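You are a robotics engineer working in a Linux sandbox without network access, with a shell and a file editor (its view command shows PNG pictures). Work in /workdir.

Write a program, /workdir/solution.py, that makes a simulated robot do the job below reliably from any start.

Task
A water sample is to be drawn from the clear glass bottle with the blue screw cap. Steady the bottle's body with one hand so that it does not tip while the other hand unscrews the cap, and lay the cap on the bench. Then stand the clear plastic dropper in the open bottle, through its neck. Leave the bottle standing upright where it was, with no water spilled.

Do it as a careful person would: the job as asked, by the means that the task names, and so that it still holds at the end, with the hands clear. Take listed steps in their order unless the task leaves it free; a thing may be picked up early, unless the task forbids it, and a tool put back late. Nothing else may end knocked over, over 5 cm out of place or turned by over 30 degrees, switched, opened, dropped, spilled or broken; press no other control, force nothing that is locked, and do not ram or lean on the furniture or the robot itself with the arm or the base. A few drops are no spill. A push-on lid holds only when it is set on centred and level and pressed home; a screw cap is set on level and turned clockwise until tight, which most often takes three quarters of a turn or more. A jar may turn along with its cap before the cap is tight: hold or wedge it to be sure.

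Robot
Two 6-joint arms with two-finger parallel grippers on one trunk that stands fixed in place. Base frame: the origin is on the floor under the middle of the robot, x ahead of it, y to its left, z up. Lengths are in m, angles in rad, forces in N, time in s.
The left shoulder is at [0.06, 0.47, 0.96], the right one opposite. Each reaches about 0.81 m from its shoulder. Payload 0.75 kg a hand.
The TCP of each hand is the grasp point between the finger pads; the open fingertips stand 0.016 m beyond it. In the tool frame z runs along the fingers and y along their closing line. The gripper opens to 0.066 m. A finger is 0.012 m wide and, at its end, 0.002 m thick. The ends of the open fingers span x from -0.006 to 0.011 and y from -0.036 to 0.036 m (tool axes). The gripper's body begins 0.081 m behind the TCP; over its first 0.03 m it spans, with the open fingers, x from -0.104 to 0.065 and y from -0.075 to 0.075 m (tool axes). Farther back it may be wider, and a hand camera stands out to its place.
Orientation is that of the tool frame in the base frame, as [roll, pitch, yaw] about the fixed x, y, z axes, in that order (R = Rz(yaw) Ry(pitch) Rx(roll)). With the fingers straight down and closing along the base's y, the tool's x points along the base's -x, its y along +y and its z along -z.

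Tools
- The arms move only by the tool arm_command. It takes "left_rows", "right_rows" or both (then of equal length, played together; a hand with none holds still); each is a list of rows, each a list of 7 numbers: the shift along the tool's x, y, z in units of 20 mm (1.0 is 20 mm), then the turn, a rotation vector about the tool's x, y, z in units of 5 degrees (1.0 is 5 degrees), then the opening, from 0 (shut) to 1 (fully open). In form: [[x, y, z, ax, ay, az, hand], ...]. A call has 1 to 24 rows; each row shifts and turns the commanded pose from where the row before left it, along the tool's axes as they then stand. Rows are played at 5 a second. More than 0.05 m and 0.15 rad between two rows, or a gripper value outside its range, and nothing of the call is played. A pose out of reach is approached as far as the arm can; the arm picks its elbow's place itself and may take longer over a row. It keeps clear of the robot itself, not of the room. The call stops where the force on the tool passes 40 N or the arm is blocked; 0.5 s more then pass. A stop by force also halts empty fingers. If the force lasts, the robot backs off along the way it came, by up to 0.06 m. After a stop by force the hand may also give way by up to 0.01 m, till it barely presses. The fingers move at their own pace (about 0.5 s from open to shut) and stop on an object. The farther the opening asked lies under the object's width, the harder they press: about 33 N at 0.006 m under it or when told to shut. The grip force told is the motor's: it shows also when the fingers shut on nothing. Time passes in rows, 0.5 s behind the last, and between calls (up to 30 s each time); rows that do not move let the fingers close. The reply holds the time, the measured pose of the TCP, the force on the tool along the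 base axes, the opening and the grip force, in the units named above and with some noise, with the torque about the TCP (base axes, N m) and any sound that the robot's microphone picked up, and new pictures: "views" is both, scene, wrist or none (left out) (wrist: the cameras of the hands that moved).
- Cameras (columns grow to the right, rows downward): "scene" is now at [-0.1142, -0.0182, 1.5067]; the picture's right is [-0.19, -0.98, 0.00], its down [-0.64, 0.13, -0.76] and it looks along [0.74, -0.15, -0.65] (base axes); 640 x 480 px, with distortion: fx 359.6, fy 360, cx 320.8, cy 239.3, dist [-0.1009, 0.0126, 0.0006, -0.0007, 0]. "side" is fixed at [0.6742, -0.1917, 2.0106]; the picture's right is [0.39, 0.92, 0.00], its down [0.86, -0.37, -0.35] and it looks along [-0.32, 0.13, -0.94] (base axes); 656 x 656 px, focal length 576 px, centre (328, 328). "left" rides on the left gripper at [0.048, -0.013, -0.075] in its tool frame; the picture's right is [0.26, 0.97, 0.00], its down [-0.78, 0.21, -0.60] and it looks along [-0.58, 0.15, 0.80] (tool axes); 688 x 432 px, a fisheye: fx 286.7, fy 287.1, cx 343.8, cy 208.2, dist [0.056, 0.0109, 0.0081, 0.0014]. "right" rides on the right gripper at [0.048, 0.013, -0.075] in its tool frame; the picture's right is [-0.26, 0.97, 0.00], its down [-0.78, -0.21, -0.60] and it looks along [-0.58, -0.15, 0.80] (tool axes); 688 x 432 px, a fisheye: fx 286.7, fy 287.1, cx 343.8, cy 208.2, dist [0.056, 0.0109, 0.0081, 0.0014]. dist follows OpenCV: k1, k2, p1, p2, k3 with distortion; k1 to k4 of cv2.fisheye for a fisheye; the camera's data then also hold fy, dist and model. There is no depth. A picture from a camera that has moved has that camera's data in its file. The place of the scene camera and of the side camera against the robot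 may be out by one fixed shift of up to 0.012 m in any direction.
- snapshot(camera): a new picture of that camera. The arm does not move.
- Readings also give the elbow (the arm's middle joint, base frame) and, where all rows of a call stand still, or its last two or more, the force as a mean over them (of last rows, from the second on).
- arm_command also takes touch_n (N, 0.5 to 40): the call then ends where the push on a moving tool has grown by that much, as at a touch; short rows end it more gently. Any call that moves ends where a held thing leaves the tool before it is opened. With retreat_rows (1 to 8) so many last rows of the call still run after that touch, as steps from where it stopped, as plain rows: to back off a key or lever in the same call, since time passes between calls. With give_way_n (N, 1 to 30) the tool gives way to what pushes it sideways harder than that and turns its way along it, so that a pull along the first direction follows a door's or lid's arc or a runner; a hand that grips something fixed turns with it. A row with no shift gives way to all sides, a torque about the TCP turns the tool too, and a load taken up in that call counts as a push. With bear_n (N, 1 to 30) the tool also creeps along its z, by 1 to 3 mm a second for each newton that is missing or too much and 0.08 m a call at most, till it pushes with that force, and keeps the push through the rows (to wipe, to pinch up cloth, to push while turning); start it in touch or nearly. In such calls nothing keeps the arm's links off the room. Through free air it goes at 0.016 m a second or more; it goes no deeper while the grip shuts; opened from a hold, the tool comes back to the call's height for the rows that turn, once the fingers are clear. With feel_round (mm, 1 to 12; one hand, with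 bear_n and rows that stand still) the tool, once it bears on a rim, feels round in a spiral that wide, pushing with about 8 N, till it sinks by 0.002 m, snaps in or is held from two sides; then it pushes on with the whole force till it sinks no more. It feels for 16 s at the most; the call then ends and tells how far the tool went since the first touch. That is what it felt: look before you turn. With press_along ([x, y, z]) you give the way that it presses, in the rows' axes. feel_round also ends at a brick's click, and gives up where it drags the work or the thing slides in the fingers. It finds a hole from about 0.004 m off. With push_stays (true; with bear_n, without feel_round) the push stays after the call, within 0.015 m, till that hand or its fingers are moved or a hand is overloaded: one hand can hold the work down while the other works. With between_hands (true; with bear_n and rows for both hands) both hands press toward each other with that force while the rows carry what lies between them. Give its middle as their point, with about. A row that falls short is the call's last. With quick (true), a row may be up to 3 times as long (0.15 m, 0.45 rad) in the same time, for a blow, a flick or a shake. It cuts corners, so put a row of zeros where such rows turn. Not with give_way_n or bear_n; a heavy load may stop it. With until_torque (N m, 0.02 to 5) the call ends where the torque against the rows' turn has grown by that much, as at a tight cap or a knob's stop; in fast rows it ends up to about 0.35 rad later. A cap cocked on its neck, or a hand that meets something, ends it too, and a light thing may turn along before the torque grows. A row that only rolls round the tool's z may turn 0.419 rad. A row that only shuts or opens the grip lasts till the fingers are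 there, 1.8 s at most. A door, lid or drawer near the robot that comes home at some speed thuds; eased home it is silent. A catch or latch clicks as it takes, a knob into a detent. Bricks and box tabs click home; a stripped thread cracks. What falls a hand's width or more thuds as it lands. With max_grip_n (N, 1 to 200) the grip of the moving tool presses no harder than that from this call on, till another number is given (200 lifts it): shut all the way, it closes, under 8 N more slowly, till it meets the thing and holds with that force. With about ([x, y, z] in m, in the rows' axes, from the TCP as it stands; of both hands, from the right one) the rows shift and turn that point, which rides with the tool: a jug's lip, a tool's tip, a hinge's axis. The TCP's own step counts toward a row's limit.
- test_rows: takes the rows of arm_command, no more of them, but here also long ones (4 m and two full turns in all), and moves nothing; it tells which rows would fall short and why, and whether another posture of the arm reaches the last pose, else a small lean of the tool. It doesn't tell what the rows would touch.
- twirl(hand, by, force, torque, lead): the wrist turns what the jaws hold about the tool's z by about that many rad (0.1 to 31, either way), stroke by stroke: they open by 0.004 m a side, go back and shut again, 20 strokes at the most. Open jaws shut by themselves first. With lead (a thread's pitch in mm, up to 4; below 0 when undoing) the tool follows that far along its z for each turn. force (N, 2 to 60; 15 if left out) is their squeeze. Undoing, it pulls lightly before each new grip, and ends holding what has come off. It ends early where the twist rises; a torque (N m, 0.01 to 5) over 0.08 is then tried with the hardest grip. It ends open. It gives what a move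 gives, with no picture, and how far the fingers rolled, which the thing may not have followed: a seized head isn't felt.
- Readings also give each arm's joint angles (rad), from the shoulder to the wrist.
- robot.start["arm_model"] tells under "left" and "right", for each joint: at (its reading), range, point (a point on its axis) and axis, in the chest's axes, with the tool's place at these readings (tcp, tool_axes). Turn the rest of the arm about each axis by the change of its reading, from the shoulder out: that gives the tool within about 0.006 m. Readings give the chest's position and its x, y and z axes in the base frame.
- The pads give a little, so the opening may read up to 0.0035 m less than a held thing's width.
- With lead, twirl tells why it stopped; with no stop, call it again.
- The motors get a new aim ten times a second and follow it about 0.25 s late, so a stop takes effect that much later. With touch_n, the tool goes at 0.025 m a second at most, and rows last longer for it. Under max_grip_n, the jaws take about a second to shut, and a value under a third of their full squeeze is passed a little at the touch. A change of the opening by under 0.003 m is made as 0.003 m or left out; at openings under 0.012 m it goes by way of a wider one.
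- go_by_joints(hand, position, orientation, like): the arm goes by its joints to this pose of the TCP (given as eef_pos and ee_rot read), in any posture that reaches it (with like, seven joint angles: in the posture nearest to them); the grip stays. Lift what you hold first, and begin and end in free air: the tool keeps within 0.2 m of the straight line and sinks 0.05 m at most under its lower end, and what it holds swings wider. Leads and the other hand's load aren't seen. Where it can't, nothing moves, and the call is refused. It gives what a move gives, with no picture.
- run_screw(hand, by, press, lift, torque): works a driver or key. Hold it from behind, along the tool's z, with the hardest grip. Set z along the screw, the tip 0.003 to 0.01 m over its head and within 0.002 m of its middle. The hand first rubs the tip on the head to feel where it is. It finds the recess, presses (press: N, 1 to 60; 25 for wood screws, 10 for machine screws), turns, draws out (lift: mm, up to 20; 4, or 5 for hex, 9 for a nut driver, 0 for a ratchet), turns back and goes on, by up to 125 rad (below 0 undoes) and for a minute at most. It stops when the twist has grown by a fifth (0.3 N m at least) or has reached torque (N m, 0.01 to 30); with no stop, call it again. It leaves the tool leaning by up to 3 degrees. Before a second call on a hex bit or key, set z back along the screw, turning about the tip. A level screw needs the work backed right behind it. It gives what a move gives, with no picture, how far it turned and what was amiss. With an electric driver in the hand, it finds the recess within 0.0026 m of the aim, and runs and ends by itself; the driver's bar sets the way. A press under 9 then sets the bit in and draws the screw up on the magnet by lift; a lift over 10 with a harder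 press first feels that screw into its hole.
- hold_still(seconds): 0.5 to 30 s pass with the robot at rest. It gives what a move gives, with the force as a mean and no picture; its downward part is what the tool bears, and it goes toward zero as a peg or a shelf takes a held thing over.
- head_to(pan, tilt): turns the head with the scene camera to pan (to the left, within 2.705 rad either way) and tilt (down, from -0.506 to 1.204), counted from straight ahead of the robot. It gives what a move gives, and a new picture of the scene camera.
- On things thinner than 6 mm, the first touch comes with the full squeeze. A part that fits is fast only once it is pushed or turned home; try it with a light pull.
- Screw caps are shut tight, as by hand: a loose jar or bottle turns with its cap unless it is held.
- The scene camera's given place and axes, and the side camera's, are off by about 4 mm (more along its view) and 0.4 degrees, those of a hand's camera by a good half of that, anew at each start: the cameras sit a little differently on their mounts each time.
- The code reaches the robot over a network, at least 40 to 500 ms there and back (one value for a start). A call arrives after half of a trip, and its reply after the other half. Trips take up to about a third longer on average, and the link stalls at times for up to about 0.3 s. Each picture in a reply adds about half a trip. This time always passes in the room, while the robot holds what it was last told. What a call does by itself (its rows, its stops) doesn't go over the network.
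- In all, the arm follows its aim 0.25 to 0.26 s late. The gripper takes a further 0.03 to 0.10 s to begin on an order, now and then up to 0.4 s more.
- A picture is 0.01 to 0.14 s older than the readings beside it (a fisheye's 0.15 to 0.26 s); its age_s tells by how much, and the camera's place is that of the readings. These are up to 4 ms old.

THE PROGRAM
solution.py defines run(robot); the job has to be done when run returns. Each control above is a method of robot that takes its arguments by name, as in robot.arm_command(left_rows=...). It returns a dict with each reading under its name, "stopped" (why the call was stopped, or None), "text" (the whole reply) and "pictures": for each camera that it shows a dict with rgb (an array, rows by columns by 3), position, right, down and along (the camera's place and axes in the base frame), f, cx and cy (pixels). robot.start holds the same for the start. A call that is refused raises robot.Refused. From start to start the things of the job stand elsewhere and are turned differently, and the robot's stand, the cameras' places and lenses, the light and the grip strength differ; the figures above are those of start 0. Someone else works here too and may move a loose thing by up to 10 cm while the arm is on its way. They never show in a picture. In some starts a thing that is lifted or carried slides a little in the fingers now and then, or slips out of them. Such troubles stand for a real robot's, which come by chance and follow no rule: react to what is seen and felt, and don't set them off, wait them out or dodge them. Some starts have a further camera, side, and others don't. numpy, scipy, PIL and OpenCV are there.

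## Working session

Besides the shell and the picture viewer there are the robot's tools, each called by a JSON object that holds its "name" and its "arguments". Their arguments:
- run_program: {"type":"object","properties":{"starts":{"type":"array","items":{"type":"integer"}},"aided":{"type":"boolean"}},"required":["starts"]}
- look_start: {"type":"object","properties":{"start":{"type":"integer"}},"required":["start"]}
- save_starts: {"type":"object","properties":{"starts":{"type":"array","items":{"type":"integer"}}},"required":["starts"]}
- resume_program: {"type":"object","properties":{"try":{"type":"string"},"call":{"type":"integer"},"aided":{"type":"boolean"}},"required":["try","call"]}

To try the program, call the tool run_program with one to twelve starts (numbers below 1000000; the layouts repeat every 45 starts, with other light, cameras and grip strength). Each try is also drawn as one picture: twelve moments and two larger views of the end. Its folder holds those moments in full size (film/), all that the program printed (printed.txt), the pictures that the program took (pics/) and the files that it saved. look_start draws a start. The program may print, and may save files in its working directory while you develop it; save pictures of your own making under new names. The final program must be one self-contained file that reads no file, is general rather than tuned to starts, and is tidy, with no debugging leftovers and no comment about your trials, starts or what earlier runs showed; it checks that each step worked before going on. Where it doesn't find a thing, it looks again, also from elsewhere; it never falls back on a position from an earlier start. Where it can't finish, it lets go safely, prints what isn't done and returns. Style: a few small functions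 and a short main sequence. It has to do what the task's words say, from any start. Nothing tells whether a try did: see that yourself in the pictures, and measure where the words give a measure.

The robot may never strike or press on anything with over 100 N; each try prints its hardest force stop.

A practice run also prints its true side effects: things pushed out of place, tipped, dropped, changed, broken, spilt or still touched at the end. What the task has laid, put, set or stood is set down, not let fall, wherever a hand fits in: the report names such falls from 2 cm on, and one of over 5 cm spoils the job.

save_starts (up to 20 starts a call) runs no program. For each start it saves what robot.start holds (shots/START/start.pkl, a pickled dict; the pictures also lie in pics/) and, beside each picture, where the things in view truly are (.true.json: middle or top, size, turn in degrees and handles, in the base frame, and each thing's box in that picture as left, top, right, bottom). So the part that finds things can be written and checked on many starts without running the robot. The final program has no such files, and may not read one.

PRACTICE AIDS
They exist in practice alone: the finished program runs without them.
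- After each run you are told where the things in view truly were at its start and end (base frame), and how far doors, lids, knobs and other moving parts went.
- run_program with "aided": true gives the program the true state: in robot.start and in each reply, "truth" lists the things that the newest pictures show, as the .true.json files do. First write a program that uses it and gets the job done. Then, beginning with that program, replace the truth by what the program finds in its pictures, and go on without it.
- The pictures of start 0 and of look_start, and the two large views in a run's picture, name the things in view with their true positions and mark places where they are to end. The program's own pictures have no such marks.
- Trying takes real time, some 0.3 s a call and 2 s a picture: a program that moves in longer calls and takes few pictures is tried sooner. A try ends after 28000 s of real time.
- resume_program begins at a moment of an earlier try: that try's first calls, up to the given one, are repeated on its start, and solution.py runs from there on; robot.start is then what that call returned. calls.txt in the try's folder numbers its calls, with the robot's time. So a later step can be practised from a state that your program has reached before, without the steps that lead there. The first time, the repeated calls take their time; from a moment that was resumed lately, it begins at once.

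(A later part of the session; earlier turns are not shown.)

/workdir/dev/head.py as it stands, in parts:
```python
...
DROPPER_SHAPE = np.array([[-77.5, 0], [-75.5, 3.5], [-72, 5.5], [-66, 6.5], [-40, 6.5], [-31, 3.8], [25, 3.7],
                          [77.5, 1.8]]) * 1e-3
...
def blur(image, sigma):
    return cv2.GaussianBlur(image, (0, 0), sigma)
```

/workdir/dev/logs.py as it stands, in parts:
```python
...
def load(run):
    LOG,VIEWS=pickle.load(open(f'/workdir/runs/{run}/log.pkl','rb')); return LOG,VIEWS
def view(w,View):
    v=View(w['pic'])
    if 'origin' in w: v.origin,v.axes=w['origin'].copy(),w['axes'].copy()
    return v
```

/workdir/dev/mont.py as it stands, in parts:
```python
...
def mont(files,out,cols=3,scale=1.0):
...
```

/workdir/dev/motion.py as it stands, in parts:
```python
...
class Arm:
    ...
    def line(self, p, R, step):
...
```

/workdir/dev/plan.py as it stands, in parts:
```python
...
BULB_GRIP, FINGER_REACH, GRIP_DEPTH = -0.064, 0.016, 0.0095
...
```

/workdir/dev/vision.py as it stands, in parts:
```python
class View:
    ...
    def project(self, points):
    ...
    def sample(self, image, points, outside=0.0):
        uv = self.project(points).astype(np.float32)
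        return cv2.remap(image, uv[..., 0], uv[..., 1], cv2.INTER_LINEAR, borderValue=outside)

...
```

```bash
cd /workdir/dev && cat job.py && cat dev_tail.py && cat tip.py && cat t23.py && cat logs.py
```

```text
class Job:
    def __init__(self, robot):
        self.rig = Rig(robot)
        self.arms = [Arm(self.rig, "left"), Arm(self.rig, "right")]
        self.bench = self.bottle = self.home = self.dropper = self.cap = None
        self.carrier = self.keeper = self.twister = None
        self.capped = True

    def head_views(self):
        yield self.rig.snapshot("scene")
        for pan, tilt in ((0.35, 0.8), (-0.35, 0.8), (0.0, 0.72)):
            yield View(self.rig.call("head_to", pan=pan, tilt=tilt)["pictures"]["scene"])

    def bottle_in(self, view, guess, reach):
        found, score = locate(view, capped_marks if self.capped else open_marks, guess, reach)
        print("   bottle score %.2f" % score, found)
        return found if score > (0.45 if self.capped else 0.36) else None

    def dropper_in(self, view, centre, reach, heading=None):
        return spot_dropper(view, centre, reach, lambda points: self.bench.value(self.bench.bare, points)
                            & ~view.behind_bottle(points, self.bottle), heading)

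    def find_bottle(self):
        for view in self.head_views():
            found = self.bottle_in(view, np.array([0.5, 0, CAP_LEVEL]), [0.26, 0.38])
            if found is not None:
                self.bottle = at_height(found, CAP_LEVEL)
                self.bench = self.bench or Bench(view, self.bottle)
                return
        raise Failure("the bottle is not in sight")

    def find_dropper(self):
        for view in self.head_views():
            self.dropper = self.dropper_in(view, np.array([0.45, 0, DROPPER_LEVEL]), [0.2, 0.36])
            if self.dropper is not None:
                return
        raise Failure("the dropper is not in sight")

    def sight_bottle(self, arm, reach, ranged=True):
        view = arm.look()
        found = self.bottle_in(view, self.bottle, reach)
        if found is None:
            raise Failure("the bottle is not where it was seen")
        if ranged:
            arm.shift[2] += CAP_LEVEL - found[2]
        else:
            found = view.origin + (found - view.origin) * apart(self.bottle, view.origin) / apart(found, view.origin)
        self.bottle = at_height(found, CAP_LEVEL)

    def take_bottle(self, arm):
        self.leave_bottle()
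        arm.reach(*hold_pose(arm, self.bottle, 0.17, 1.12, 0.8))
        self.sight_bottle(arm, 0.045)
        arm.move(*hold_pose(arm, self.bottle, 0.1, 1.1, 0.7), tries=2)
        self.sight_bottle(arm, 0.02)
        arm.move(*hold_pose(arm, self.bottle, 0.06, NECK_LEVEL), tries=2)
        if self.capped:
            self.sight_bottle(arm, 0.012, ranged=False)
        else:
            arm.look()
        self.keeper = arm
        arm.move(*hold_pose(arm, self.bottle, z=NECK_LEVEL), step=0.008, tries=2)
        self.grip_bottle()

    def grip_bottle(self):
        """Shuts the hand on the body just under the shoulder, where it is as wide as the open hand."""
        arm, z = self.keeper, HOLD_LEVEL
        for _ in range(3):
            arm.grip(FULL_OPENING)
            arm.move(*hold_pose(arm, self.bottle, z=z), step=0.003, learn=False)
            width = arm.grip(0)
            if width > 0.058:
                return
            if width < 0.03:
                break
            z -= 0.064 - width
        raise Failure("the bottle is not in the hand")

    def held_bottle(self):
        p, R = self.keeper.pose()
        return at_height(p + HOLD_DEPTH * R[:, 2], CAP_LEVEL)

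    def slide_bottle(self, goal):
        arm = self.keeper
        if apart(self.bottle, goal) > 0.012:
            arm.move(*hold_pose(arm, goal, z=arm.pose()[0][2] + 0.003), step=0.006, learn=False)
            self.bottle = self.held_bottle()
        if arm.reading("width") < 0.03:
            raise Failure("the bottle slipped from the hand")

    def leave_bottle(self):
        if self.keeper is not None:
            arm, self.bottle, self.keeper = self.keeper, self.held_bottle(), None
            arm.grip(FULL_OPENING)
            arm.move(*hold_pose(arm, self.bottle, z=NECK_LEVEL + 0.004), step=0.005)
            arm.move(*hold_pose(arm, self.bottle, 0.06, NECK_LEVEL + 0.004), step=0.008)
            arm.move(*hold_pose(arm, self.bottle, 0.12, 1.13, 0.7))
            arm.park()

    def centre_over_cap(self, arm, roll):
        azimuth = arm.bearing(self.bottle)
        arm.reach(at_height(self.bottle - 0.07 * level(azimuth), 1.13), aim(azimuth, np.pi / 2))
        self.sight_bottle(arm, 0.045)
        arm.move(at_height(self.bottle, 1.085), aim(azimuth, np.pi / 2, roll), step=0.025, tries=2)
        self.sight_bottle(arm, 0.02)
        arm.move(at_height(self.bottle, CAP_LEVEL + 0.007), aim(azimuth, np.pi / 2, roll), step=0.01, tries=3)

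    def cap_lifts_off(self, arm):
        (p, R), held = arm.pose(), self.keeper.pose()[0]
        arm.move(p + 0.015 * UP, R, step=0.004, learn=False)
        if arm.reading("width") > 0.04 and (arm.pose()[0] - p - self.keeper.pose()[0] + held)[2] > 0.009:
            return True
        arm.grip(0.058)
        arm.move(p, R, step=0.004, tries=3)
        return False

    def unscrew(self, arm):
        self.centre_over_cap(arm, STROKE / 2 - 1.2 * arm.side)
        for stroke in range(12):
            if not 0.04 < arm.grip(0) < 0.052:
                raise Failure("the cap is not in the hand")
            arm.roll(-STROKE)
            if self.keeper.reading("width") < 0.05:
                raise Failure("the bottle slipped from the hand")
            if stroke >= 3 and self.cap_lifts_off(arm):
                self.capped, self.twister = False, arm
                p, R = arm.pose()
                arm.move(p + 0.03 * UP, R, step=0.006)
                arm.move(p + 0.05 * UP - 0.11 * level(arm.bearing(p)), aim(arm.bearing(p), np.pi / 2))
                return
            arm.grip(0.058)
            arm.roll(STROKE)
        raise Failure("the cap does not come off")

    def open_bottle(self):
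        self.find_bottle()
        self.find_dropper()
        spot, carrier, holder, twister = plan_spot(self.arms, self.bench, self.bottle, self.dropper)
        print(spot, carrier.name, holder.name)
        self.take_bottle(carrier)
        if self.home is None:
            self.home, self.carrier = self.held_bottle(), carrier
        self.slide_bottle(spot)
        if holder is carrier:
            self.grip_bottle()
        else:
            self.take_bottle(holder)
        self.unscrew(twister)
        if holder is self.carrier:
            self.slide_bottle(self.home)
        self.leave_bottle()

    def lay_cap(self):
        arm = self.twister
        self.cap = plan_cap_place(arm, self.bench, self.bottle, self.home, self.dropper)
        R = aim(arm.bearing(self.cap), np.pi / 2)
        above = at_height(self.cap - 0.03 * level(arm.bearing(self.cap)), 1.1)
        arm.move(above, R, step=0.02)
        arm.move(at_height(self.cap, BENCH + 0.04), R, tries=2)
        arm.move(at_height(self.cap, BENCH + 0.012), R, step=0.004, learn=False)
        arm.grip(FULL_OPENING)
        arm.move(at_height(self.cap, BENCH + 0.06), R, step=0.01)
        arm.move(above, R)
        arm.park()

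    def return_bottle(self):
        self.find_bottle()
        if apart(self.bottle, self.home) > 0.04:
            self.take_bottle(self.carrier)
            self.slide_bottle(self.home)
            self.leave_bottle()

    def pick_dropper(self, arm, grip):
        arm.reach(*survey_pose(arm, self.dropper[0]))
        seen = self.dropper_in(arm.look(), self.dropper[0], 0.12)
        if seen is None or apart(seen[0], self.dropper[0]) > 0.045 or np.cos(seen[1] - self.dropper[1]) < 0.97:
            raise Failure("the dropper is not where it was seen")
        above, near, _ = pick_poses(arm, seen, *grip)
        arm.reach(*above)
        arm.move(*near, tries=2)
        self.dropper = self.dropper_in(arm.look(), seen[0], 0.02, seen[1])
        if self.dropper is None:
            raise Failure("the dropper is not where it was seen")
        p, R = pick_poses(arm, self.dropper, *grip)[2]
        arm.grip(0.036)
        arm.move(p + 0.015 * UP, R, tries=3)
        arm.move(p - 0.006 * UP, R, step=0.005, learn=False)
        arm.grip(0)
        arm.move(p + 0.04 * UP, R, step=0.008)
        arm.look()
        if arm.reading("width") < 0.003:
            raise Failure("the dropper is not in the hand")

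    def shift_dropper(self):
        _, arm, grip = plan_fetch(self.arms, self.dropper, self.bottle)
        print('fetch', arm.name, grip)
        self.pick_dropper(arm, grip)
        place = plan_lay(self.arms, arm, grip, self.bench, self.dropper, self.bottle, self.cap) or self.dropper
        print('lay', place)
        above, near, (p, R) = pick_poses(arm, place, *grip)
        arm.move(p + 0.04 * UP, R)
        arm.move(p - 0.003 * UP, R, step=0.005, learn=False)
        arm.grip(0.036)
        arm.move(*near, step=0.01)
        arm.move(*above)
        arm.grip(FULL_OPENING)
        arm.park()

    def aim_dropper(self, arm, lean, swing):
        for aside in (0.03, 0.055, 0.005):
            p, R = insert_poses(arm, self.bottle, lean, swing)[0]
            arm.move(p - aside * arm.side * R[:, 1], R, tries=2)
            found = self.bottle_in(arm.look(), self.bottle, 0.045)
            if found is not None:
                self.bottle = at_height(found, CAP_LEVEL)
                return
        raise Failure("the bottle is not where it was seen")

    def stand_dropper(self):
        for _ in range(3):
            self.find_dropper()
            cost, arm, grip = plan_pick(self.arms, self.dropper, self.bottle)
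            print('pick', cost, arm.name, grip)
            if cost < 1:
                break
            self.shift_dropper()
        self.pick_dropper(arm, grip)
        arm.move(*pick_poses(arm, self.dropper, *grip)[0])
        lean, swing = grip[1], plan_insert(arm, self.bottle, grip[1])[1]
        arm.reach(*insert_poses(arm, self.bottle, lean, swing)[0])
        self.aim_dropper(arm, lean, swing)
        self.aim_dropper(arm, lean, swing)
        poses = insert_poses(arm, self.bottle, lean + 0.05, swing)
        for pose in poses[1:]:
            arm.move(*pose, step=0.006, tries=2)
            arm.look()
            show_tip()
        arm.grip(0.04)
        p, R = poses[-1]
        arm.move(p + 0.04 * UP - 0.03 * R[:, 2], R, step=0.008)
        arm.grip(FULL_OPENING)
        arm.look()
        arm.move(p + 0.12 * UP - 0.06 * R[:, 2], R)
        arm.look()
        arm.park()

    def let_go(self):
        self.leave_bottle()
        for arm in self.arms:
            if np.abs(arm.joints() - PARKED).max() > 0.2:
                arm.grip(FULL_OPENING)
                p, R = arm.pose()
                arm.move(at_height(p, max(p[2], 1.12)), R)
                arm.park()


def run(robot):
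    job = Job(robot)
    for step in (job.open_bottle, job.lay_cap, job.return_bottle, job.stand_dropper):
        for _ in range(3):
            try:
                step()
                break
            except Failure as failure:
                print("FAILURE", failure)
                job.let_go()
        else:
            return
    job.rig.snapshot("scene")


import pickle,builtins,traceback
_dbg=open('dbg.txt','w')
def print(*a,**k): builtins.print(*a,**k,file=_dbg,flush=True)
np.set_printoptions(precision=3, suppress=True, linewidth=220)
LOG=[]; TRUE={}; VIEWS=[]
_call=Rig.call
def call(self,tool,**k):
    r=_call(self,tool,**k); LOG.append((tool,k,{a:b for a,b in r.items() if a!='pictures'}))
    for t in r.get('truth',[]) or []:
        o=TRUE.get(t['name'])
        if o and t['name']!='soil core' and np.linalg.norm(np.subtract(o['centre'],t['centre']))>0.01: print(f'[{len(LOG)}]      ~~',t['name'],o['centre'],'->',t['centre'],t.get('yaw'),t.get('tilt'))
        TRUE[t['name']]=t
    if r.get('stopped'): print(f'[{len(LOG)}] STOP',tool,r['stopped'][:90])
    if 'sound' in r.get('text','') or 'heard' in r.get('text',''): print(f'[{len(LOG)}] SOUND',[l for l in r['text'].split('\n') if 'sound' in l or 'heard' in l])
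    if tool in('snapshot','head_to'):
        VIEWS.append(dict(n=len(LOG),cam=k.get('camera','scene'),pic=list(r['pictures'].values())[0],truth={t['name']:t for t in r.get('truth',[]) or []},known=dict(TRUE)))
    return r
Rig.call=call
def note(a,tag='',p=None,R=None):
    p1,R1=a.pose(); e='' if p is None else 'err %s %s'%(np.round((p1-p)*1e3,1),np.round(np.degrees(rotvec(R1@R.T)),1))
    print(f"[{len(LOG)}] {a.name[0]} {tag}",p1,e,'w',a.reading('width'),'F',np.round(a.reading('contact_force')).astype(int),'b',np.round(a.bias*1e3).astype(int),'t',a.rig.state['time'])
def wrap(cls,name,after):
    f=getattr(cls,name)
    def g(self,*a,**k):
        r=f(self,*a,**k); after(self,r,*a,**k); return r
    setattr(cls,name,g)
def tr(*names): return ' '.join(f"{n} {TRUE[n]['centre']} yaw {TRUE[n].get('yaw')} tilt {TRUE[n].get('tilt')};" for n in names if n in TRUE)
wrap(Arm,'move',lambda s,r,p,R,*a,**k:note(s,'mv',p,R))
wrap(Arm,'travel',lambda s,r,q:(note(s,'travel'),print('      dq',np.round((s.joints()-q)*1e3))))
wrap(Arm,'grip',lambda s,r,w:print(f'[{len(LOG)}]   {s.name[0]} grip {w:.3f} -> {r}'))
wrap(Arm,'look',lambda s,v:VIEWS[-1].update(origin=v.origin.copy(),axes=v.axes.copy(),pose=s.pose(),width=s.reading('width')))
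wrap(Job,'sight_bottle',lambda s,r,arm,reach,**k:print(f'[{len(LOG)}]   bottle',s.bottle,'mount',arm.mount*1e3,'shift %.1f'%(arm.shift[2]*1e3),'twist',np.round(np.degrees(rotvec(arm.twist)),1),tr('lab bottle')))
wrap(Job,'dropper_in',lambda s,r,*a:print(f'[{len(LOG)}]   dropper',r and (r[0],round(np.degrees(r[1]))),tr('dropper')))
def show_tip():
    d=TRUE.get('dropper'); b=TRUE.get('lab bottle')
    if d and b:
        y,t=np.radians([d['yaw'],d['tilt']]); ax=np.array([np.cos(y)*np.cos(t),np.sin(y)*np.cos(t),-np.sin(t)])
        tip=np.array(d['centre'])+0.0775*ax
        print('      TIP',np.round((tip-at_height(b['centre'],MOUTH_LEVEL))*1e3),'BULB',np.round((tip-0.13*ax-at_height(b['centre'],MOUTH_LEVEL))*1e3),tr('dropper','lab bottle'))
_run=run
def run(robot):
    try: (globals().get('experiment') or _run)(robot)
    except Exception as e: print(traceback.format_exc()); builtins.print('EXC',len(LOG),repr(e))
    finally: pickle.dump((LOG,VIEWS),open('log.pkl','wb'))
ER=5
TH=0.25
SWAYS = np.array(list(product(np.radians(np.arange(-25, 25.1, 1)), np.radians(np.arange(-4, 4.1, 0.5)), np.arange(-2, 2.1) * 1e-3)))

def held_dropper(view, grip, R, lean, dbg=None):
    """For each way that the dropper may sit in the fingers, how much of it shows in the picture."""
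    s = np.arange(-0.045, 0.074, 0.001)
    radius = np.interp(s, *DROPPER_SHAPE.T)[:, None]
    swing, yaw, aside = SWAYS.T
    axes = np.stack([-np.cos(lean + swing), yaw, np.sin(lean + swing)], 1) @ R.T
    lines = grip + aside[:, None, None] * R[:, 1] + (s[:, None] - BULB_GRIP) * axes[:, None]
    across = np.cross(axes, grip - view.origin)[:, None]
    across /= np.linalg.norm(across, axis=2, keepdims=True)
    tint = blur(view.tint(), 0.8)
    light = cv2.erode((blur(view.colour, 1).max(2) > 0.55).astype(np.uint8), np.ones((ER, ER)))
    score = 0
    for side in (across, -across):
        inner, outer = lines + side * (radius - 0.0014), lines + side * (radius + 0.0018)
        step = (view.sample(tint, inner) - view.sample(tint, outer)) / 0.04
        score = score + (step.clip(-1, 1) - TH) * view.sample(light, outer) * view.sample(light, inner)
    length = np.linalg.norm(np.gradient(view.project(lines), axis=1), axis=2)
    score = (score * length).sum(1)
    if dbg is not None: dbg['lines'] = lines
    return score
exec(''.join(open(f).read() for f in 'head.py vision.py motion.py plan.py tip.py'.split()))
from logs import *
from mont import mont
import sys,re,time
ims=[]
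for run in sys.argv[1:]:
    LOG,VIEWS=load(run)
    for w in VIEWS:
        if not 0.008<w.get('width',1)<0.014: continue
        d=w['truth'].get('dropper') or w['known']['dropper']
        if d['tilt']>30 and d['centre'][2]<1.1: continue
        v=view(w,View); p,R=w['pose']; G=p+R@[0,0,GRIP_DEPTH]
        y,t=np.radians([d['yaw'],d['tilt']]); ax=np.array([np.cos(y)*abs(np.cos(t)),np.sin(y)*abs(np.cos(t)),-np.sin(t)])@R
        lean=np.round(np.arctan2(ax[2],-ax[0])/0.175)*0.175
        if ax[0]>0: continue
        dbg={}; t0=time.time(); sc=held_dropper(v,G,R,lean,dbg); b=sc.argmax(); sw,yaw,aside=SWAYS[b]; line=dbg['lines'][b]
        print(run,w['n'],'true pivot %.1f yaw %.1f | found %.1f yaw %.1f aside %.0f score %.0f'%(np.degrees(np.arctan2(ax[2],-ax[0])),np.degrees(ax[1]),np.degrees(lean+sw),np.degrees(yaw),aside*1e3,sc[b]),' '.join('%d'%(x-sc[b]) for x in sc.reshape(51,-1).max(1)[1::3]),'t %.1f'%(time.time()-t0))
        m=v.project(p+R@[-0.05,0,0.01]); k=2.2
        M=np.array([[k,0,110-k*m[0]],[0,k,230-k*m[1]]])
        t=np.clip((blur(v.tint(),0.8)+0.1)*600,0,255).astype(np.uint8); pair=[]
        for src in (np.clip((v.rgb[:,:,::-1]-40)*1.4,0,255).astype(np.uint8),cv2.cvtColor(t,cv2.COLOR_GRAY2BGR))[:NP if 'NP' in globals() else 1]:
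            im=cv2.warpAffine(src,M,(230,460),flags=cv2.INTER_CUBIC)
            u=(v.project(line[-1])-m)*k+[110,230]; cv2.line(im,(int(u[0])-45,int(u[1])),(int(u[0])-15,int(u[1])),(0,0,255))
            pair.append(im)
        cv2.putText(pair[0],f"{run[1:3]}s{run[9:]} {w['n']}",(3,15),0,0.55,(0,255,255),2)
        ims.append(np.hstack(pair))
mont(ims,'../v/a.jpg',8)
import pickle,glob,re,numpy as np
def load(run):
    LOG,VIEWS=pickle.load(open(f'/workdir/runs/{run}/log.pkl','rb')); return LOG,VIEWS
def view(w,View):
    v=View(w['pic'])
    if 'origin' in w: v.origin,v.axes=w['origin'].copy(),w['axes'].copy()
    return v
```

```bash
cd /workdir/dev && ls ../runs && cat t24.py && cat mont.py && cat > tip.py <<'EOF'
SWAYS = np.array(list(product(np.radians(np.arange(-25, 25.1, 1)), np.radians(np.arange(-4, 4.1, 0.5)), np.arange(-2, 2.1) * 1e-3)))

def held_dropper(view, grip, R, lean, dbg=None):
    """For each way that the dropper may sit in the fingers, how much of it shows in the picture."""
    s = np.arange(-0.045, 0.074, 0.001)
    radius = np.interp(s, *DROPPER_SHAPE.T)[:, None]
    swing, yaw, aside = SWAYS.T
    axes = np.stack([-np.cos(lean + swing), yaw, np.sin(lean + swing)], 1) @ R.T
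    lines = grip + aside[:, None, None] * R[:, 1] + (s[:, None] - BULB_GRIP) * axes[:, None]
    across = np.cross(axes, grip - view.origin)[:, None]
    across /= np.linalg.norm(across, axis=2, keepdims=True)
    tint, grey = blur(view.tint(), 0.8), blur(np.log(view.grey + 10), 0.8)
    dark = (blur(view.colour, 1).max(2) < 0.55).astype(np.uint8)
    fingers = dark & cv2.dilate(view.black, np.ones((15, 15)))
    free = 1 - cv2.dilate(fingers, np.ones((5, 5)))
    score = 0
    for side in (across, -across):
        inner, outer = lines + side * (radius - 0.0012), lines + side * (radius + 0.0016)
        step = np.maximum(*((view.sample(im, inner) - view.sample(im, outer)) / k for im, k in ((tint, 0.04), (grey, 0.25))))
        score = score + (step.clip(-1, 1) - 0.35) * view.sample(free, outer) * view.sample(free, inner)
    length = np.linalg.norm(np.gradient(view.project(lines), axis=1), axis=2)
    score = (score * length).sum(1)
    if dbg is not None: dbg['lines'] = lines; dbg['free']=free
    return score
EOF
python3 t23.py 011_start1 011_start3 011_start4 $(cd ../runs; ls -d 010* 009* 2>/dev/null)
```

```text
004_start4
005_start0
005_start3
006_start14
007_start1
007_start2
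008_start0
008_start1
008_start2
009_start1
009_start2
009_start3
009_start5
009_start6
009_start8
010_start3
010_start6
010_start8
011_start0
011_start1
011_start10
011_start11
011_start2
011_start3
011_start4
011_start5
011_start6
011_start7
011_start8
011_start9
012_start7
exec(''.join(open(f).read() for f in 'head.py vision.py motion.py plan.py'.split()))
from logs import *
from mont import mont
ims=[]
for run,n in (('011_start3',77),('009_start1',87),('011_start1',94)):
    LOG,VIEWS=load(run); w=[w for w in VIEWS if w['n']==n][0]; v=view(w,View)
    p,R=w['pose']; m=v.project(p+R@[-0.1,0,0.01]).astype(int); sl=np.s_[m[1]-60:m[1]+60,m[0]-35:m[0]+45]
    rgb=np.clip(v.colour[sl][:,:,::-1]*200,0,255).astype(np.uint8)
    t=cv2.cvtColor(np.clip((v.tint()[sl]+0.1)*800,0,255).astype(np.uint8),cv2.COLOR_GRAY2BGR)
    mk=rgb.copy(); mk[blur(v.colour,1).max(2)[sl]<0.55]=(0,160,0); mk[v.black[sl]>0]=(0,0,255)
    ims+=[cv2.resize(i,None,fx=5,fy=5,interpolation=cv2.INTER_NEAREST) for i in (rgb,t,mk)]
mont(ims,'../v/a.jpg',5,0.9)
import sys,cv2,numpy as np,glob,os
def mont(files,out,cols=3,scale=1.0):
    ims=[]
    for f in files:
        im=cv2.imread(f) if isinstance(f,str) else f
        if scale!=1: im=cv2.resize(im,None,fx=scale,fy=scale,interpolation=cv2.INTER_AREA if scale<1 else cv2.INTER_CUBIC)
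        if isinstance(f,str): cv2.putText(im,os.path.basename(f)[:-4],(5,18),0,0.55,(0,255,255),1)
        ims.append(im)
    h=max(i.shape[0] for i in ims);w=max(i.shape[1] for i in ims)
    rows=(len(ims)+cols-1)//cols
    M=np.zeros((h*rows,w*cols,3),np.uint8)
    for k,i in enumerate(ims): M[k//cols*h:k//cols*h+i.shape[0],k%cols*w:k%cols*w+i.shape[1]]=i
    cv2.imwrite(out,M,[1,90])
if __name__=='__main__':
    mont(sys.argv[3:],'/workdir/v/a.jpg',int(sys.argv[1]),float(sys.argv[2]))
011_start1 87 true pivot -0.6 yaw -0.2 | found 3.0 yaw 0.0 aside 0 score 140 -83 -71 -67 -64 -60 -59 -54 -37 -10 0 -5 -20 -35 -46 -64 -85 -97 t 0.9
011_start1 92 true pivot 0.4 yaw 4.2 | found 5.0 yaw -0.5 aside 2 score 103 -60 -55 -48 -51 -48 -41 -36 -24 -15 -5 -1 -5 -10 -23 -37 -45 -53 t 0.8
011_start1 94 true pivot 1.6 yaw 0.5 | found 10.0 yaw 0.0 aside 0 score 98 -52 -57 -61 -47 -32 -35 -22 -15 -10 -8 -4 0 -7 -16 -28 -45 -57 t 0.8
011_start1 96 true pivot 1.8 yaw -0.1 | found 11.0 yaw -0.5 aside 0 score 93 -50 -55 -57 -55 -43 -32 -26 -21 -21 -22 -12 -6 -1 -5 -20 -37 -53 t 0.8
011_start3 72 true pivot 3.5 yaw -0.2 | found 2.0 yaw 0.0 aside -1 score 171 -75 -67 -60 -60 -48 -67 -56 -30 -7 -2 -10 -25 -42 -60 -79 -97 -112 t 0.8
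011_start3 77 true pivot 2.9 yaw -0.1 | found 10.0 yaw -1.5 aside 2 score 81 -41 -46 -25 -30 -34 -38 -39 -36 -35 -21 -2 0 -1 -15 -26 -33 -40 t 0.7
011_start3 79 true pivot 2.9 yaw 0.0 | found 6.0 yaw 0.0 aside 0 score 92 -29 -37 -47 -49 -47 -41 -38 -35 -28 -10 0 -9 -31 -48 -49 -46 -39 t 0.8
011_start3 82 true pivot 3.4 yaw 0.9 | found 7.0 yaw 0.0 aside 0 score 130 -87 -69 -60 -57 -54 -47 -44 -35 -32 -23 -4 -3 -10 -23 -39 -50 -64 t 0.8
011_start4 127 true pivot 1.5 yaw -3.1 | found 1.0 yaw -2.5 aside -1 score 170 -140 -128 -113 -93 -73 -51 -26 -4 0 -4 -22 -40 -55 -71 -88 -104 -124 t 0.8
011_start4 133 true pivot -2.4 yaw -2.6 | found 0.0 yaw -2.0 aside -1 score 165 -99 -92 -77 -68 -69 -55 -41 -16 0 -8 -22 -31 -52 -72 -89 -103 -123 t 0.8
011_start4 135 true pivot -1.5 yaw -2.0 | found 0.0 yaw -3.0 aside 1 score 163 -44 -43 -38 -35 -36 -33 -23 -14 0 -6 -22 -43 -58 -70 -89 -110 -119 t 0.8
011_start4 138 true pivot -2.0 yaw -2.5 | found 3.0 yaw -3.5 aside 1 score 131 -74 -66 -53 -58 -63 -53 -30 -19 0 0 -11 -29 -51 -75 -93 -98 -104 t 0.9
009_start1 74 true pivot 3.8 yaw -1.8 | found 6.0 yaw -0.5 aside -1 score 128 -72 -73 -68 -65 -56 -49 -40 -36 -36 -11 0 -4 -13 -32 -47 -65 -82 t 0.8
009_start1 80 true pivot 2.0 yaw 3.0 | found -1.0 yaw 3.0 aside 0 score 123 -132 -117 -92 -72 -59 -46 -11 -1 -3 -10 -20 -36 -45 -48 -59 -73 -86 t 0.8
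009_start1 84 true pivot 3.8 yaw -0.6 | found 5.0 yaw 1.0 aside -1 score 101 -49 -47 -37 -39 -33 -30 -23 -17 -14 -9 0 -5 -17 -32 -42 -50 -63 t 0.8
009_start1 87 true pivot 4.5 yaw -0.5 | found 5.0 yaw 1.0 aside -1 score 106 -74 -64 -50 -25 -27 -16 -16 -10 -10 -6 -1 -9 -17 -26 -34 -47 -59 t 0.8
009_start1 89 true pivot 4.1 yaw -0.9 | found 6.0 yaw 1.0 aside 0 score 107 -52 -56 -64 -45 -45 -48 -37 -23 -12 -7 0 -10 -17 -24 -36 -49 -59 t 0.8
009_start1 91 true pivot 4.4 yaw -0.8 | found 7.0 yaw 1.0 aside 0 score 105 -63 -59 -47 -39 -38 -37 -32 -19 -14 -5 0 -10 -20 -31 -43 -47 -53 t 0.7
009_start1 93 true pivot 4.3 yaw -0.5 | found 6.0 yaw 0.0 aside 1 score 103 -63 -57 -50 -41 -40 -29 -27 -20 -12 -5 0 -9 -18 -26 -39 -44 -47 t 0.6
```

View /workdir/v/a.jpg

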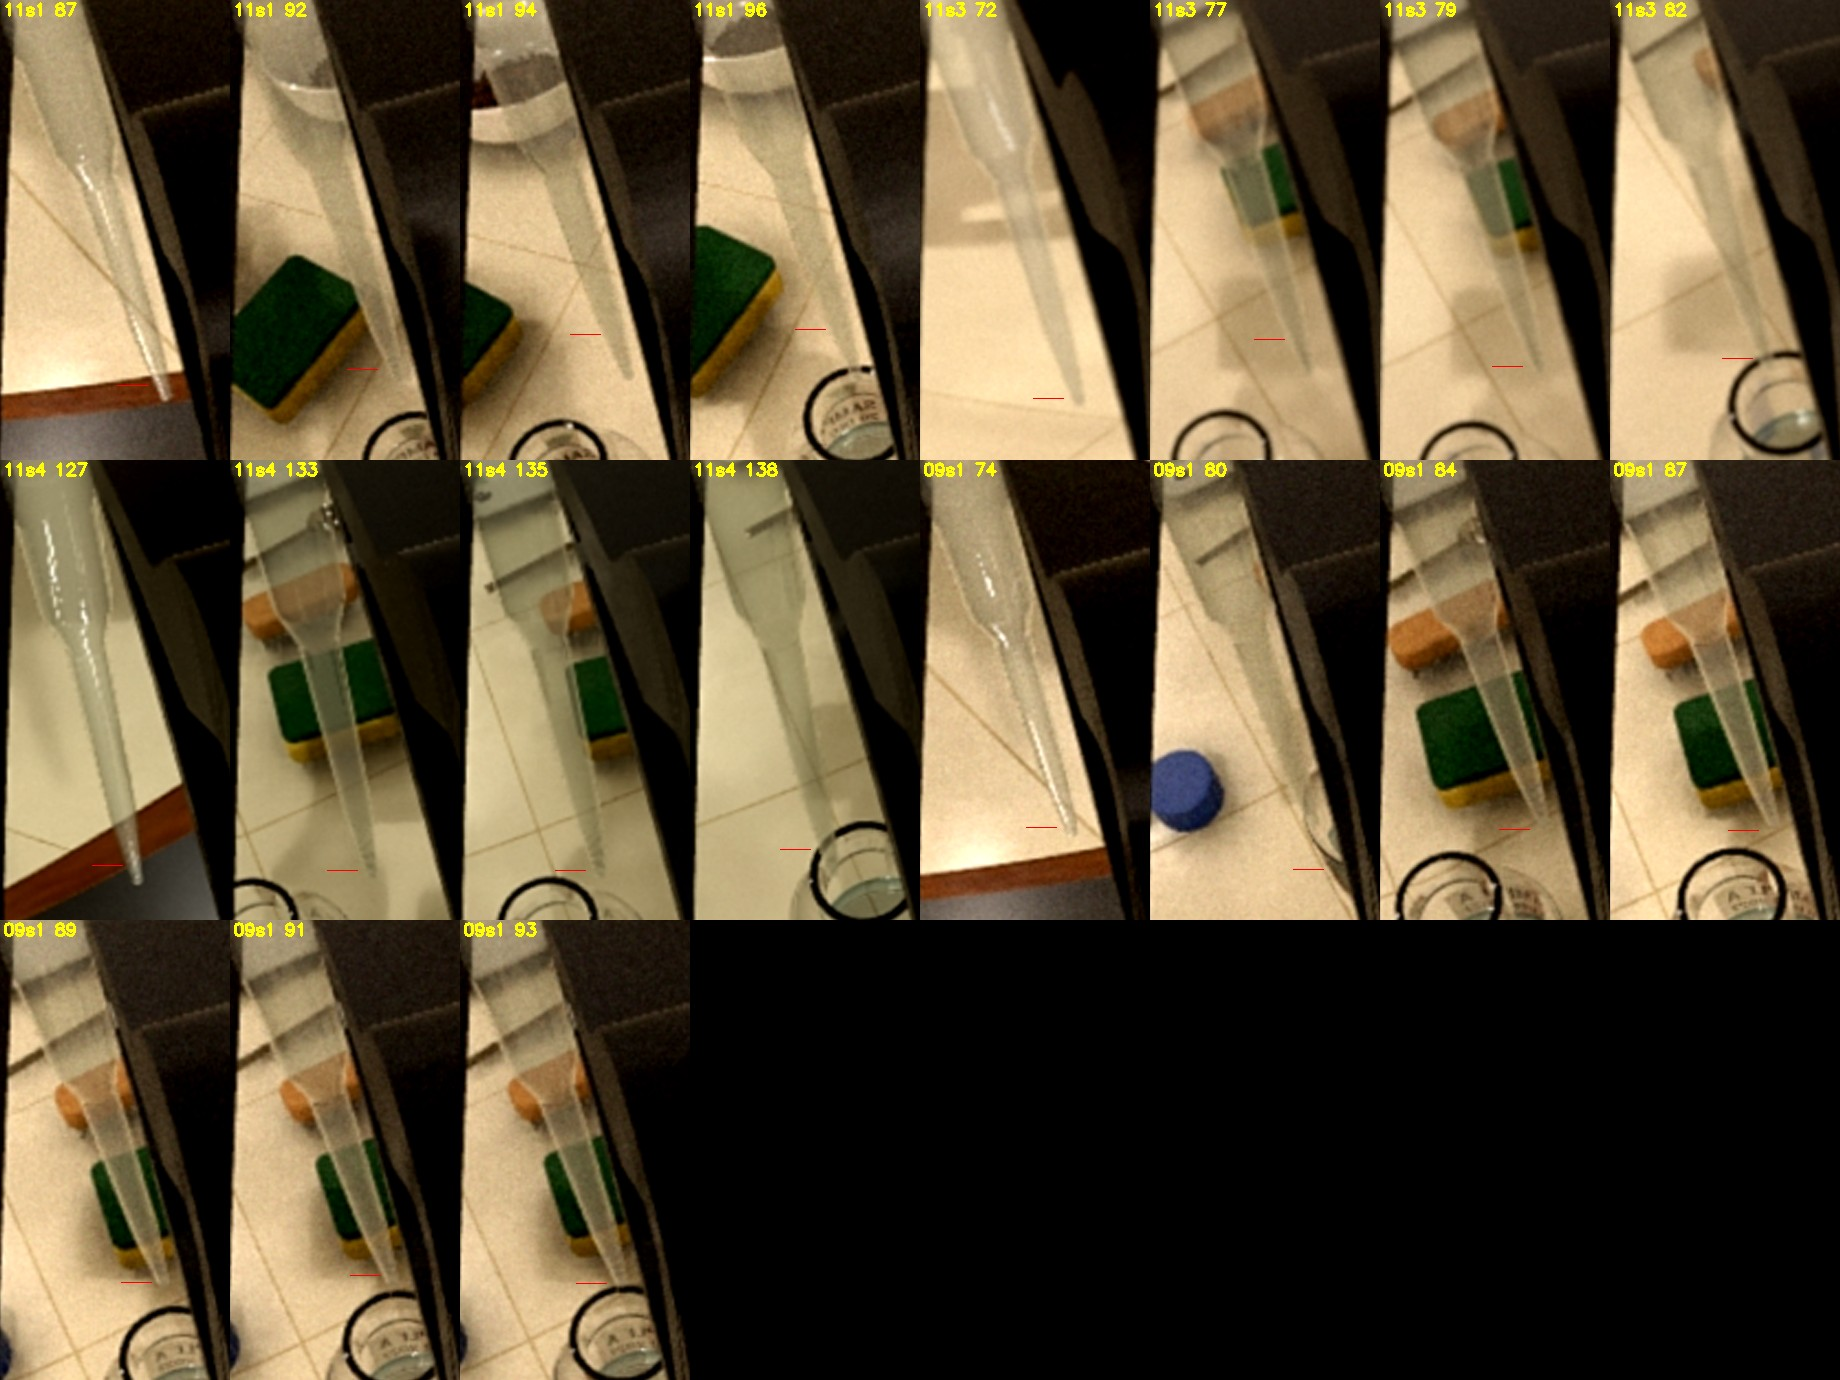

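```bash
cd /workdir/dev && cat > tip.py <<'EOF'
import os
P=dict(T=0.04,G=0.25,TH=0.35,SM=9,D=0.0,I=0.0012,O=0.0016)
P.update(eval('dict(%s)'%os.environ.get('P','')))
SWAYS = np.array(list(product(np.radians(np.arange(-25, 25.1, 1)), np.radians(np.arange(-4, 4.1, 0.5)), np.arange(-2, 2.1) * 1e-3)))

def held_dropper(view, grip, R, lean, dbg=None):
    """For each way that the dropper may sit in the fingers, how much of it shows in the picture."""
    s = np.arange(-0.045, 0.0775, 0.001)
    radius = np.interp(s, *DROPPER_SHAPE.T)[:, None]
    swing, yaw, aside = SWAYS.T
    axes = np.stack([-np.cos(lean + swing), yaw, np.sin(lean + swing)], 1) @ R.T
    lines = grip + aside[:, None, None] * R[:, 1] + (s[:, None] - BULB_GRIP) * axes[:, None]
    across = np.cross(axes, grip - view.origin)[:, None]
    across /= np.linalg.norm(across, axis=2, keepdims=True)
    tint, grey = blur(view.tint(), 0.8), blur(np.log(view.grey + 10), 0.8)
    tint = tint - P['D']*blur(np.maximum(np.log(view.colour).mean(2),-0.4),0.8)
    dark = (blur(view.colour, 1).max(2) < 0.55).astype(np.uint8)
    fingers = dark & cv2.dilate(view.black, np.ones((15, 15)))
    free = 1 - cv2.dilate(fingers, np.ones((5, 5)))
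    score = 0
    for side in (across, -across):
        inner, outer = lines + side * (radius - P['I']), lines + side * (radius + P['O'])
        step = np.maximum(*(cv2.blur((view.sample(im, inner) - view.sample(im, outer)) / k,(P['SM'],1)) for im, k in ((tint, P['T']), (grey, P['G']))))
        score = score + (step.clip(-1, 1) - P['TH']) * view.sample(free, outer) * view.sample(free, inner)
    length = np.linalg.norm(np.gradient(view.project(lines), axis=1), axis=2)
    score = (score * length).sum(1)
    if dbg is not None: dbg['lines'] = lines; dbg['free']=free
    return score
EOF
R="011_start1 011_start3 011_start4 009_start1"
for P in "SM=9" "SM=9,D=0.3" "SM=15,D=0.3,T=0.05" "SM=9,D=0.3,TH=0.25,T=0.05"; do echo $P; P=$P python3 t23.py $R | awk '{printf "%.1f ", $10-$5} END{print ""}'; done
```

```text
SM=9
3.6 5.6 8.4 6.2 -1.5 5.1 3.1 3.6 -0.5 2.4 1.5 4.0 2.2 -3.0 2.2 1.5 1.9 0.6 2.7 
SM=9,D=0.3
1.6 6.6 2.4 6.2 -2.5 5.1 3.1 3.6 -2.5 2.4 1.5 -3.0 1.2 2.0 6.2 -15.5 -29.1 -24.4 -23.3 
SM=15,D=0.3,T=0.05
2.6 6.6 4.4 6.2 -2.5 6.1 6.1 5.6 -2.5 2.4 -19.5 -2.0 2.2 -5.0 5.2 -15.5 1.9 -0.4 -25.3 
SM=9,D=0.3,TH=0.25,T=0.05
2.6 6.6 4.4 6.2 -2.5 6.1 6.1 3.6 -1.5 2.4 -19.5 -3.0 2.2 5.0 5.2 -15.5 -27.1 -24.4 -25.3 
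```

```bash
cd /workdir/dev && cat > t25.py <<'EOF'
exec(''.join(open(f).read() for f in 'head.py vision.py motion.py plan.py tip.py'.split()))
from logs import *
from mont import mont
import sys
ims=[]
for run in sys.argv[1:]:
    LOG,VIEWS=load(run)
    for w in VIEWS:
        if not 0.008<w.get('width',1)<0.014: continue
        d=w['truth'].get('dropper') or w['known']['dropper']
        if d['tilt']>30 and d['centre'][2]<1.1: continue
        v=view(w,View); p,R=w['pose']; G=p+R@[0,0,GRIP_DEPTH]
        y,t=np.radians([d['yaw'],d['tilt']]); ax=np.array([np.cos(y)*abs(np.cos(t)),np.sin(y)*abs(np.cos(t)),-np.sin(t)])@R
        lean=np.round(np.arctan2(ax[2],-ax[0])/0.175)*0.175
        if ax[0]>0: continue
        dbg={}; sc=held_dropper(v,G,R,lean,dbg); b=sc.argmax(); sw,yaw,aside=SWAYS[b]
        # straightened strip: rows = pivot of the tip, columns = sideways at the tip
        piv=np.radians(np.arange(25,-15,-0.125)); ys=np.arange(-12,12.1,0.25)*1e-3
        pts=G+(0.1415*np.stack([-np.cos(piv+lean),0*piv+yaw,np.sin(piv+lean)],1)[:,None]+(ys+aside)[:,None]*[0,1,0])@R.T
        rgb=v.sample(v.colour,pts); t=v.sample(blur(v.tint(),0.8),pts)
        a=np.clip((rgb[:,:,::-1]-0.2)*280,0,255).astype(np.uint8); bb=cv2.cvtColor(np.clip((t+0.1)*800,0,255).astype(np.uint8),cv2.COLOR_GRAY2BGR)
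        im=np.hstack([a,bb]); r=int((25-np.degrees(np.arctan2(ax[2],-ax[0])-lean))*8); cv2.line(im,(85,r),(110,r),(0,0,255))
        r=int((25-np.degrees(sw))*8); cv2.line(im,(85,r),(110,r),(0,255,0))
        ims.append(cv2.resize(im,None,fx=1.3,fy=1.3))
mont(ims,'../v/a.jpg',7)
EOF
python3 t25.py 011_start1 011_start3 011_start4 009_start1
```

```text
(no output)
```

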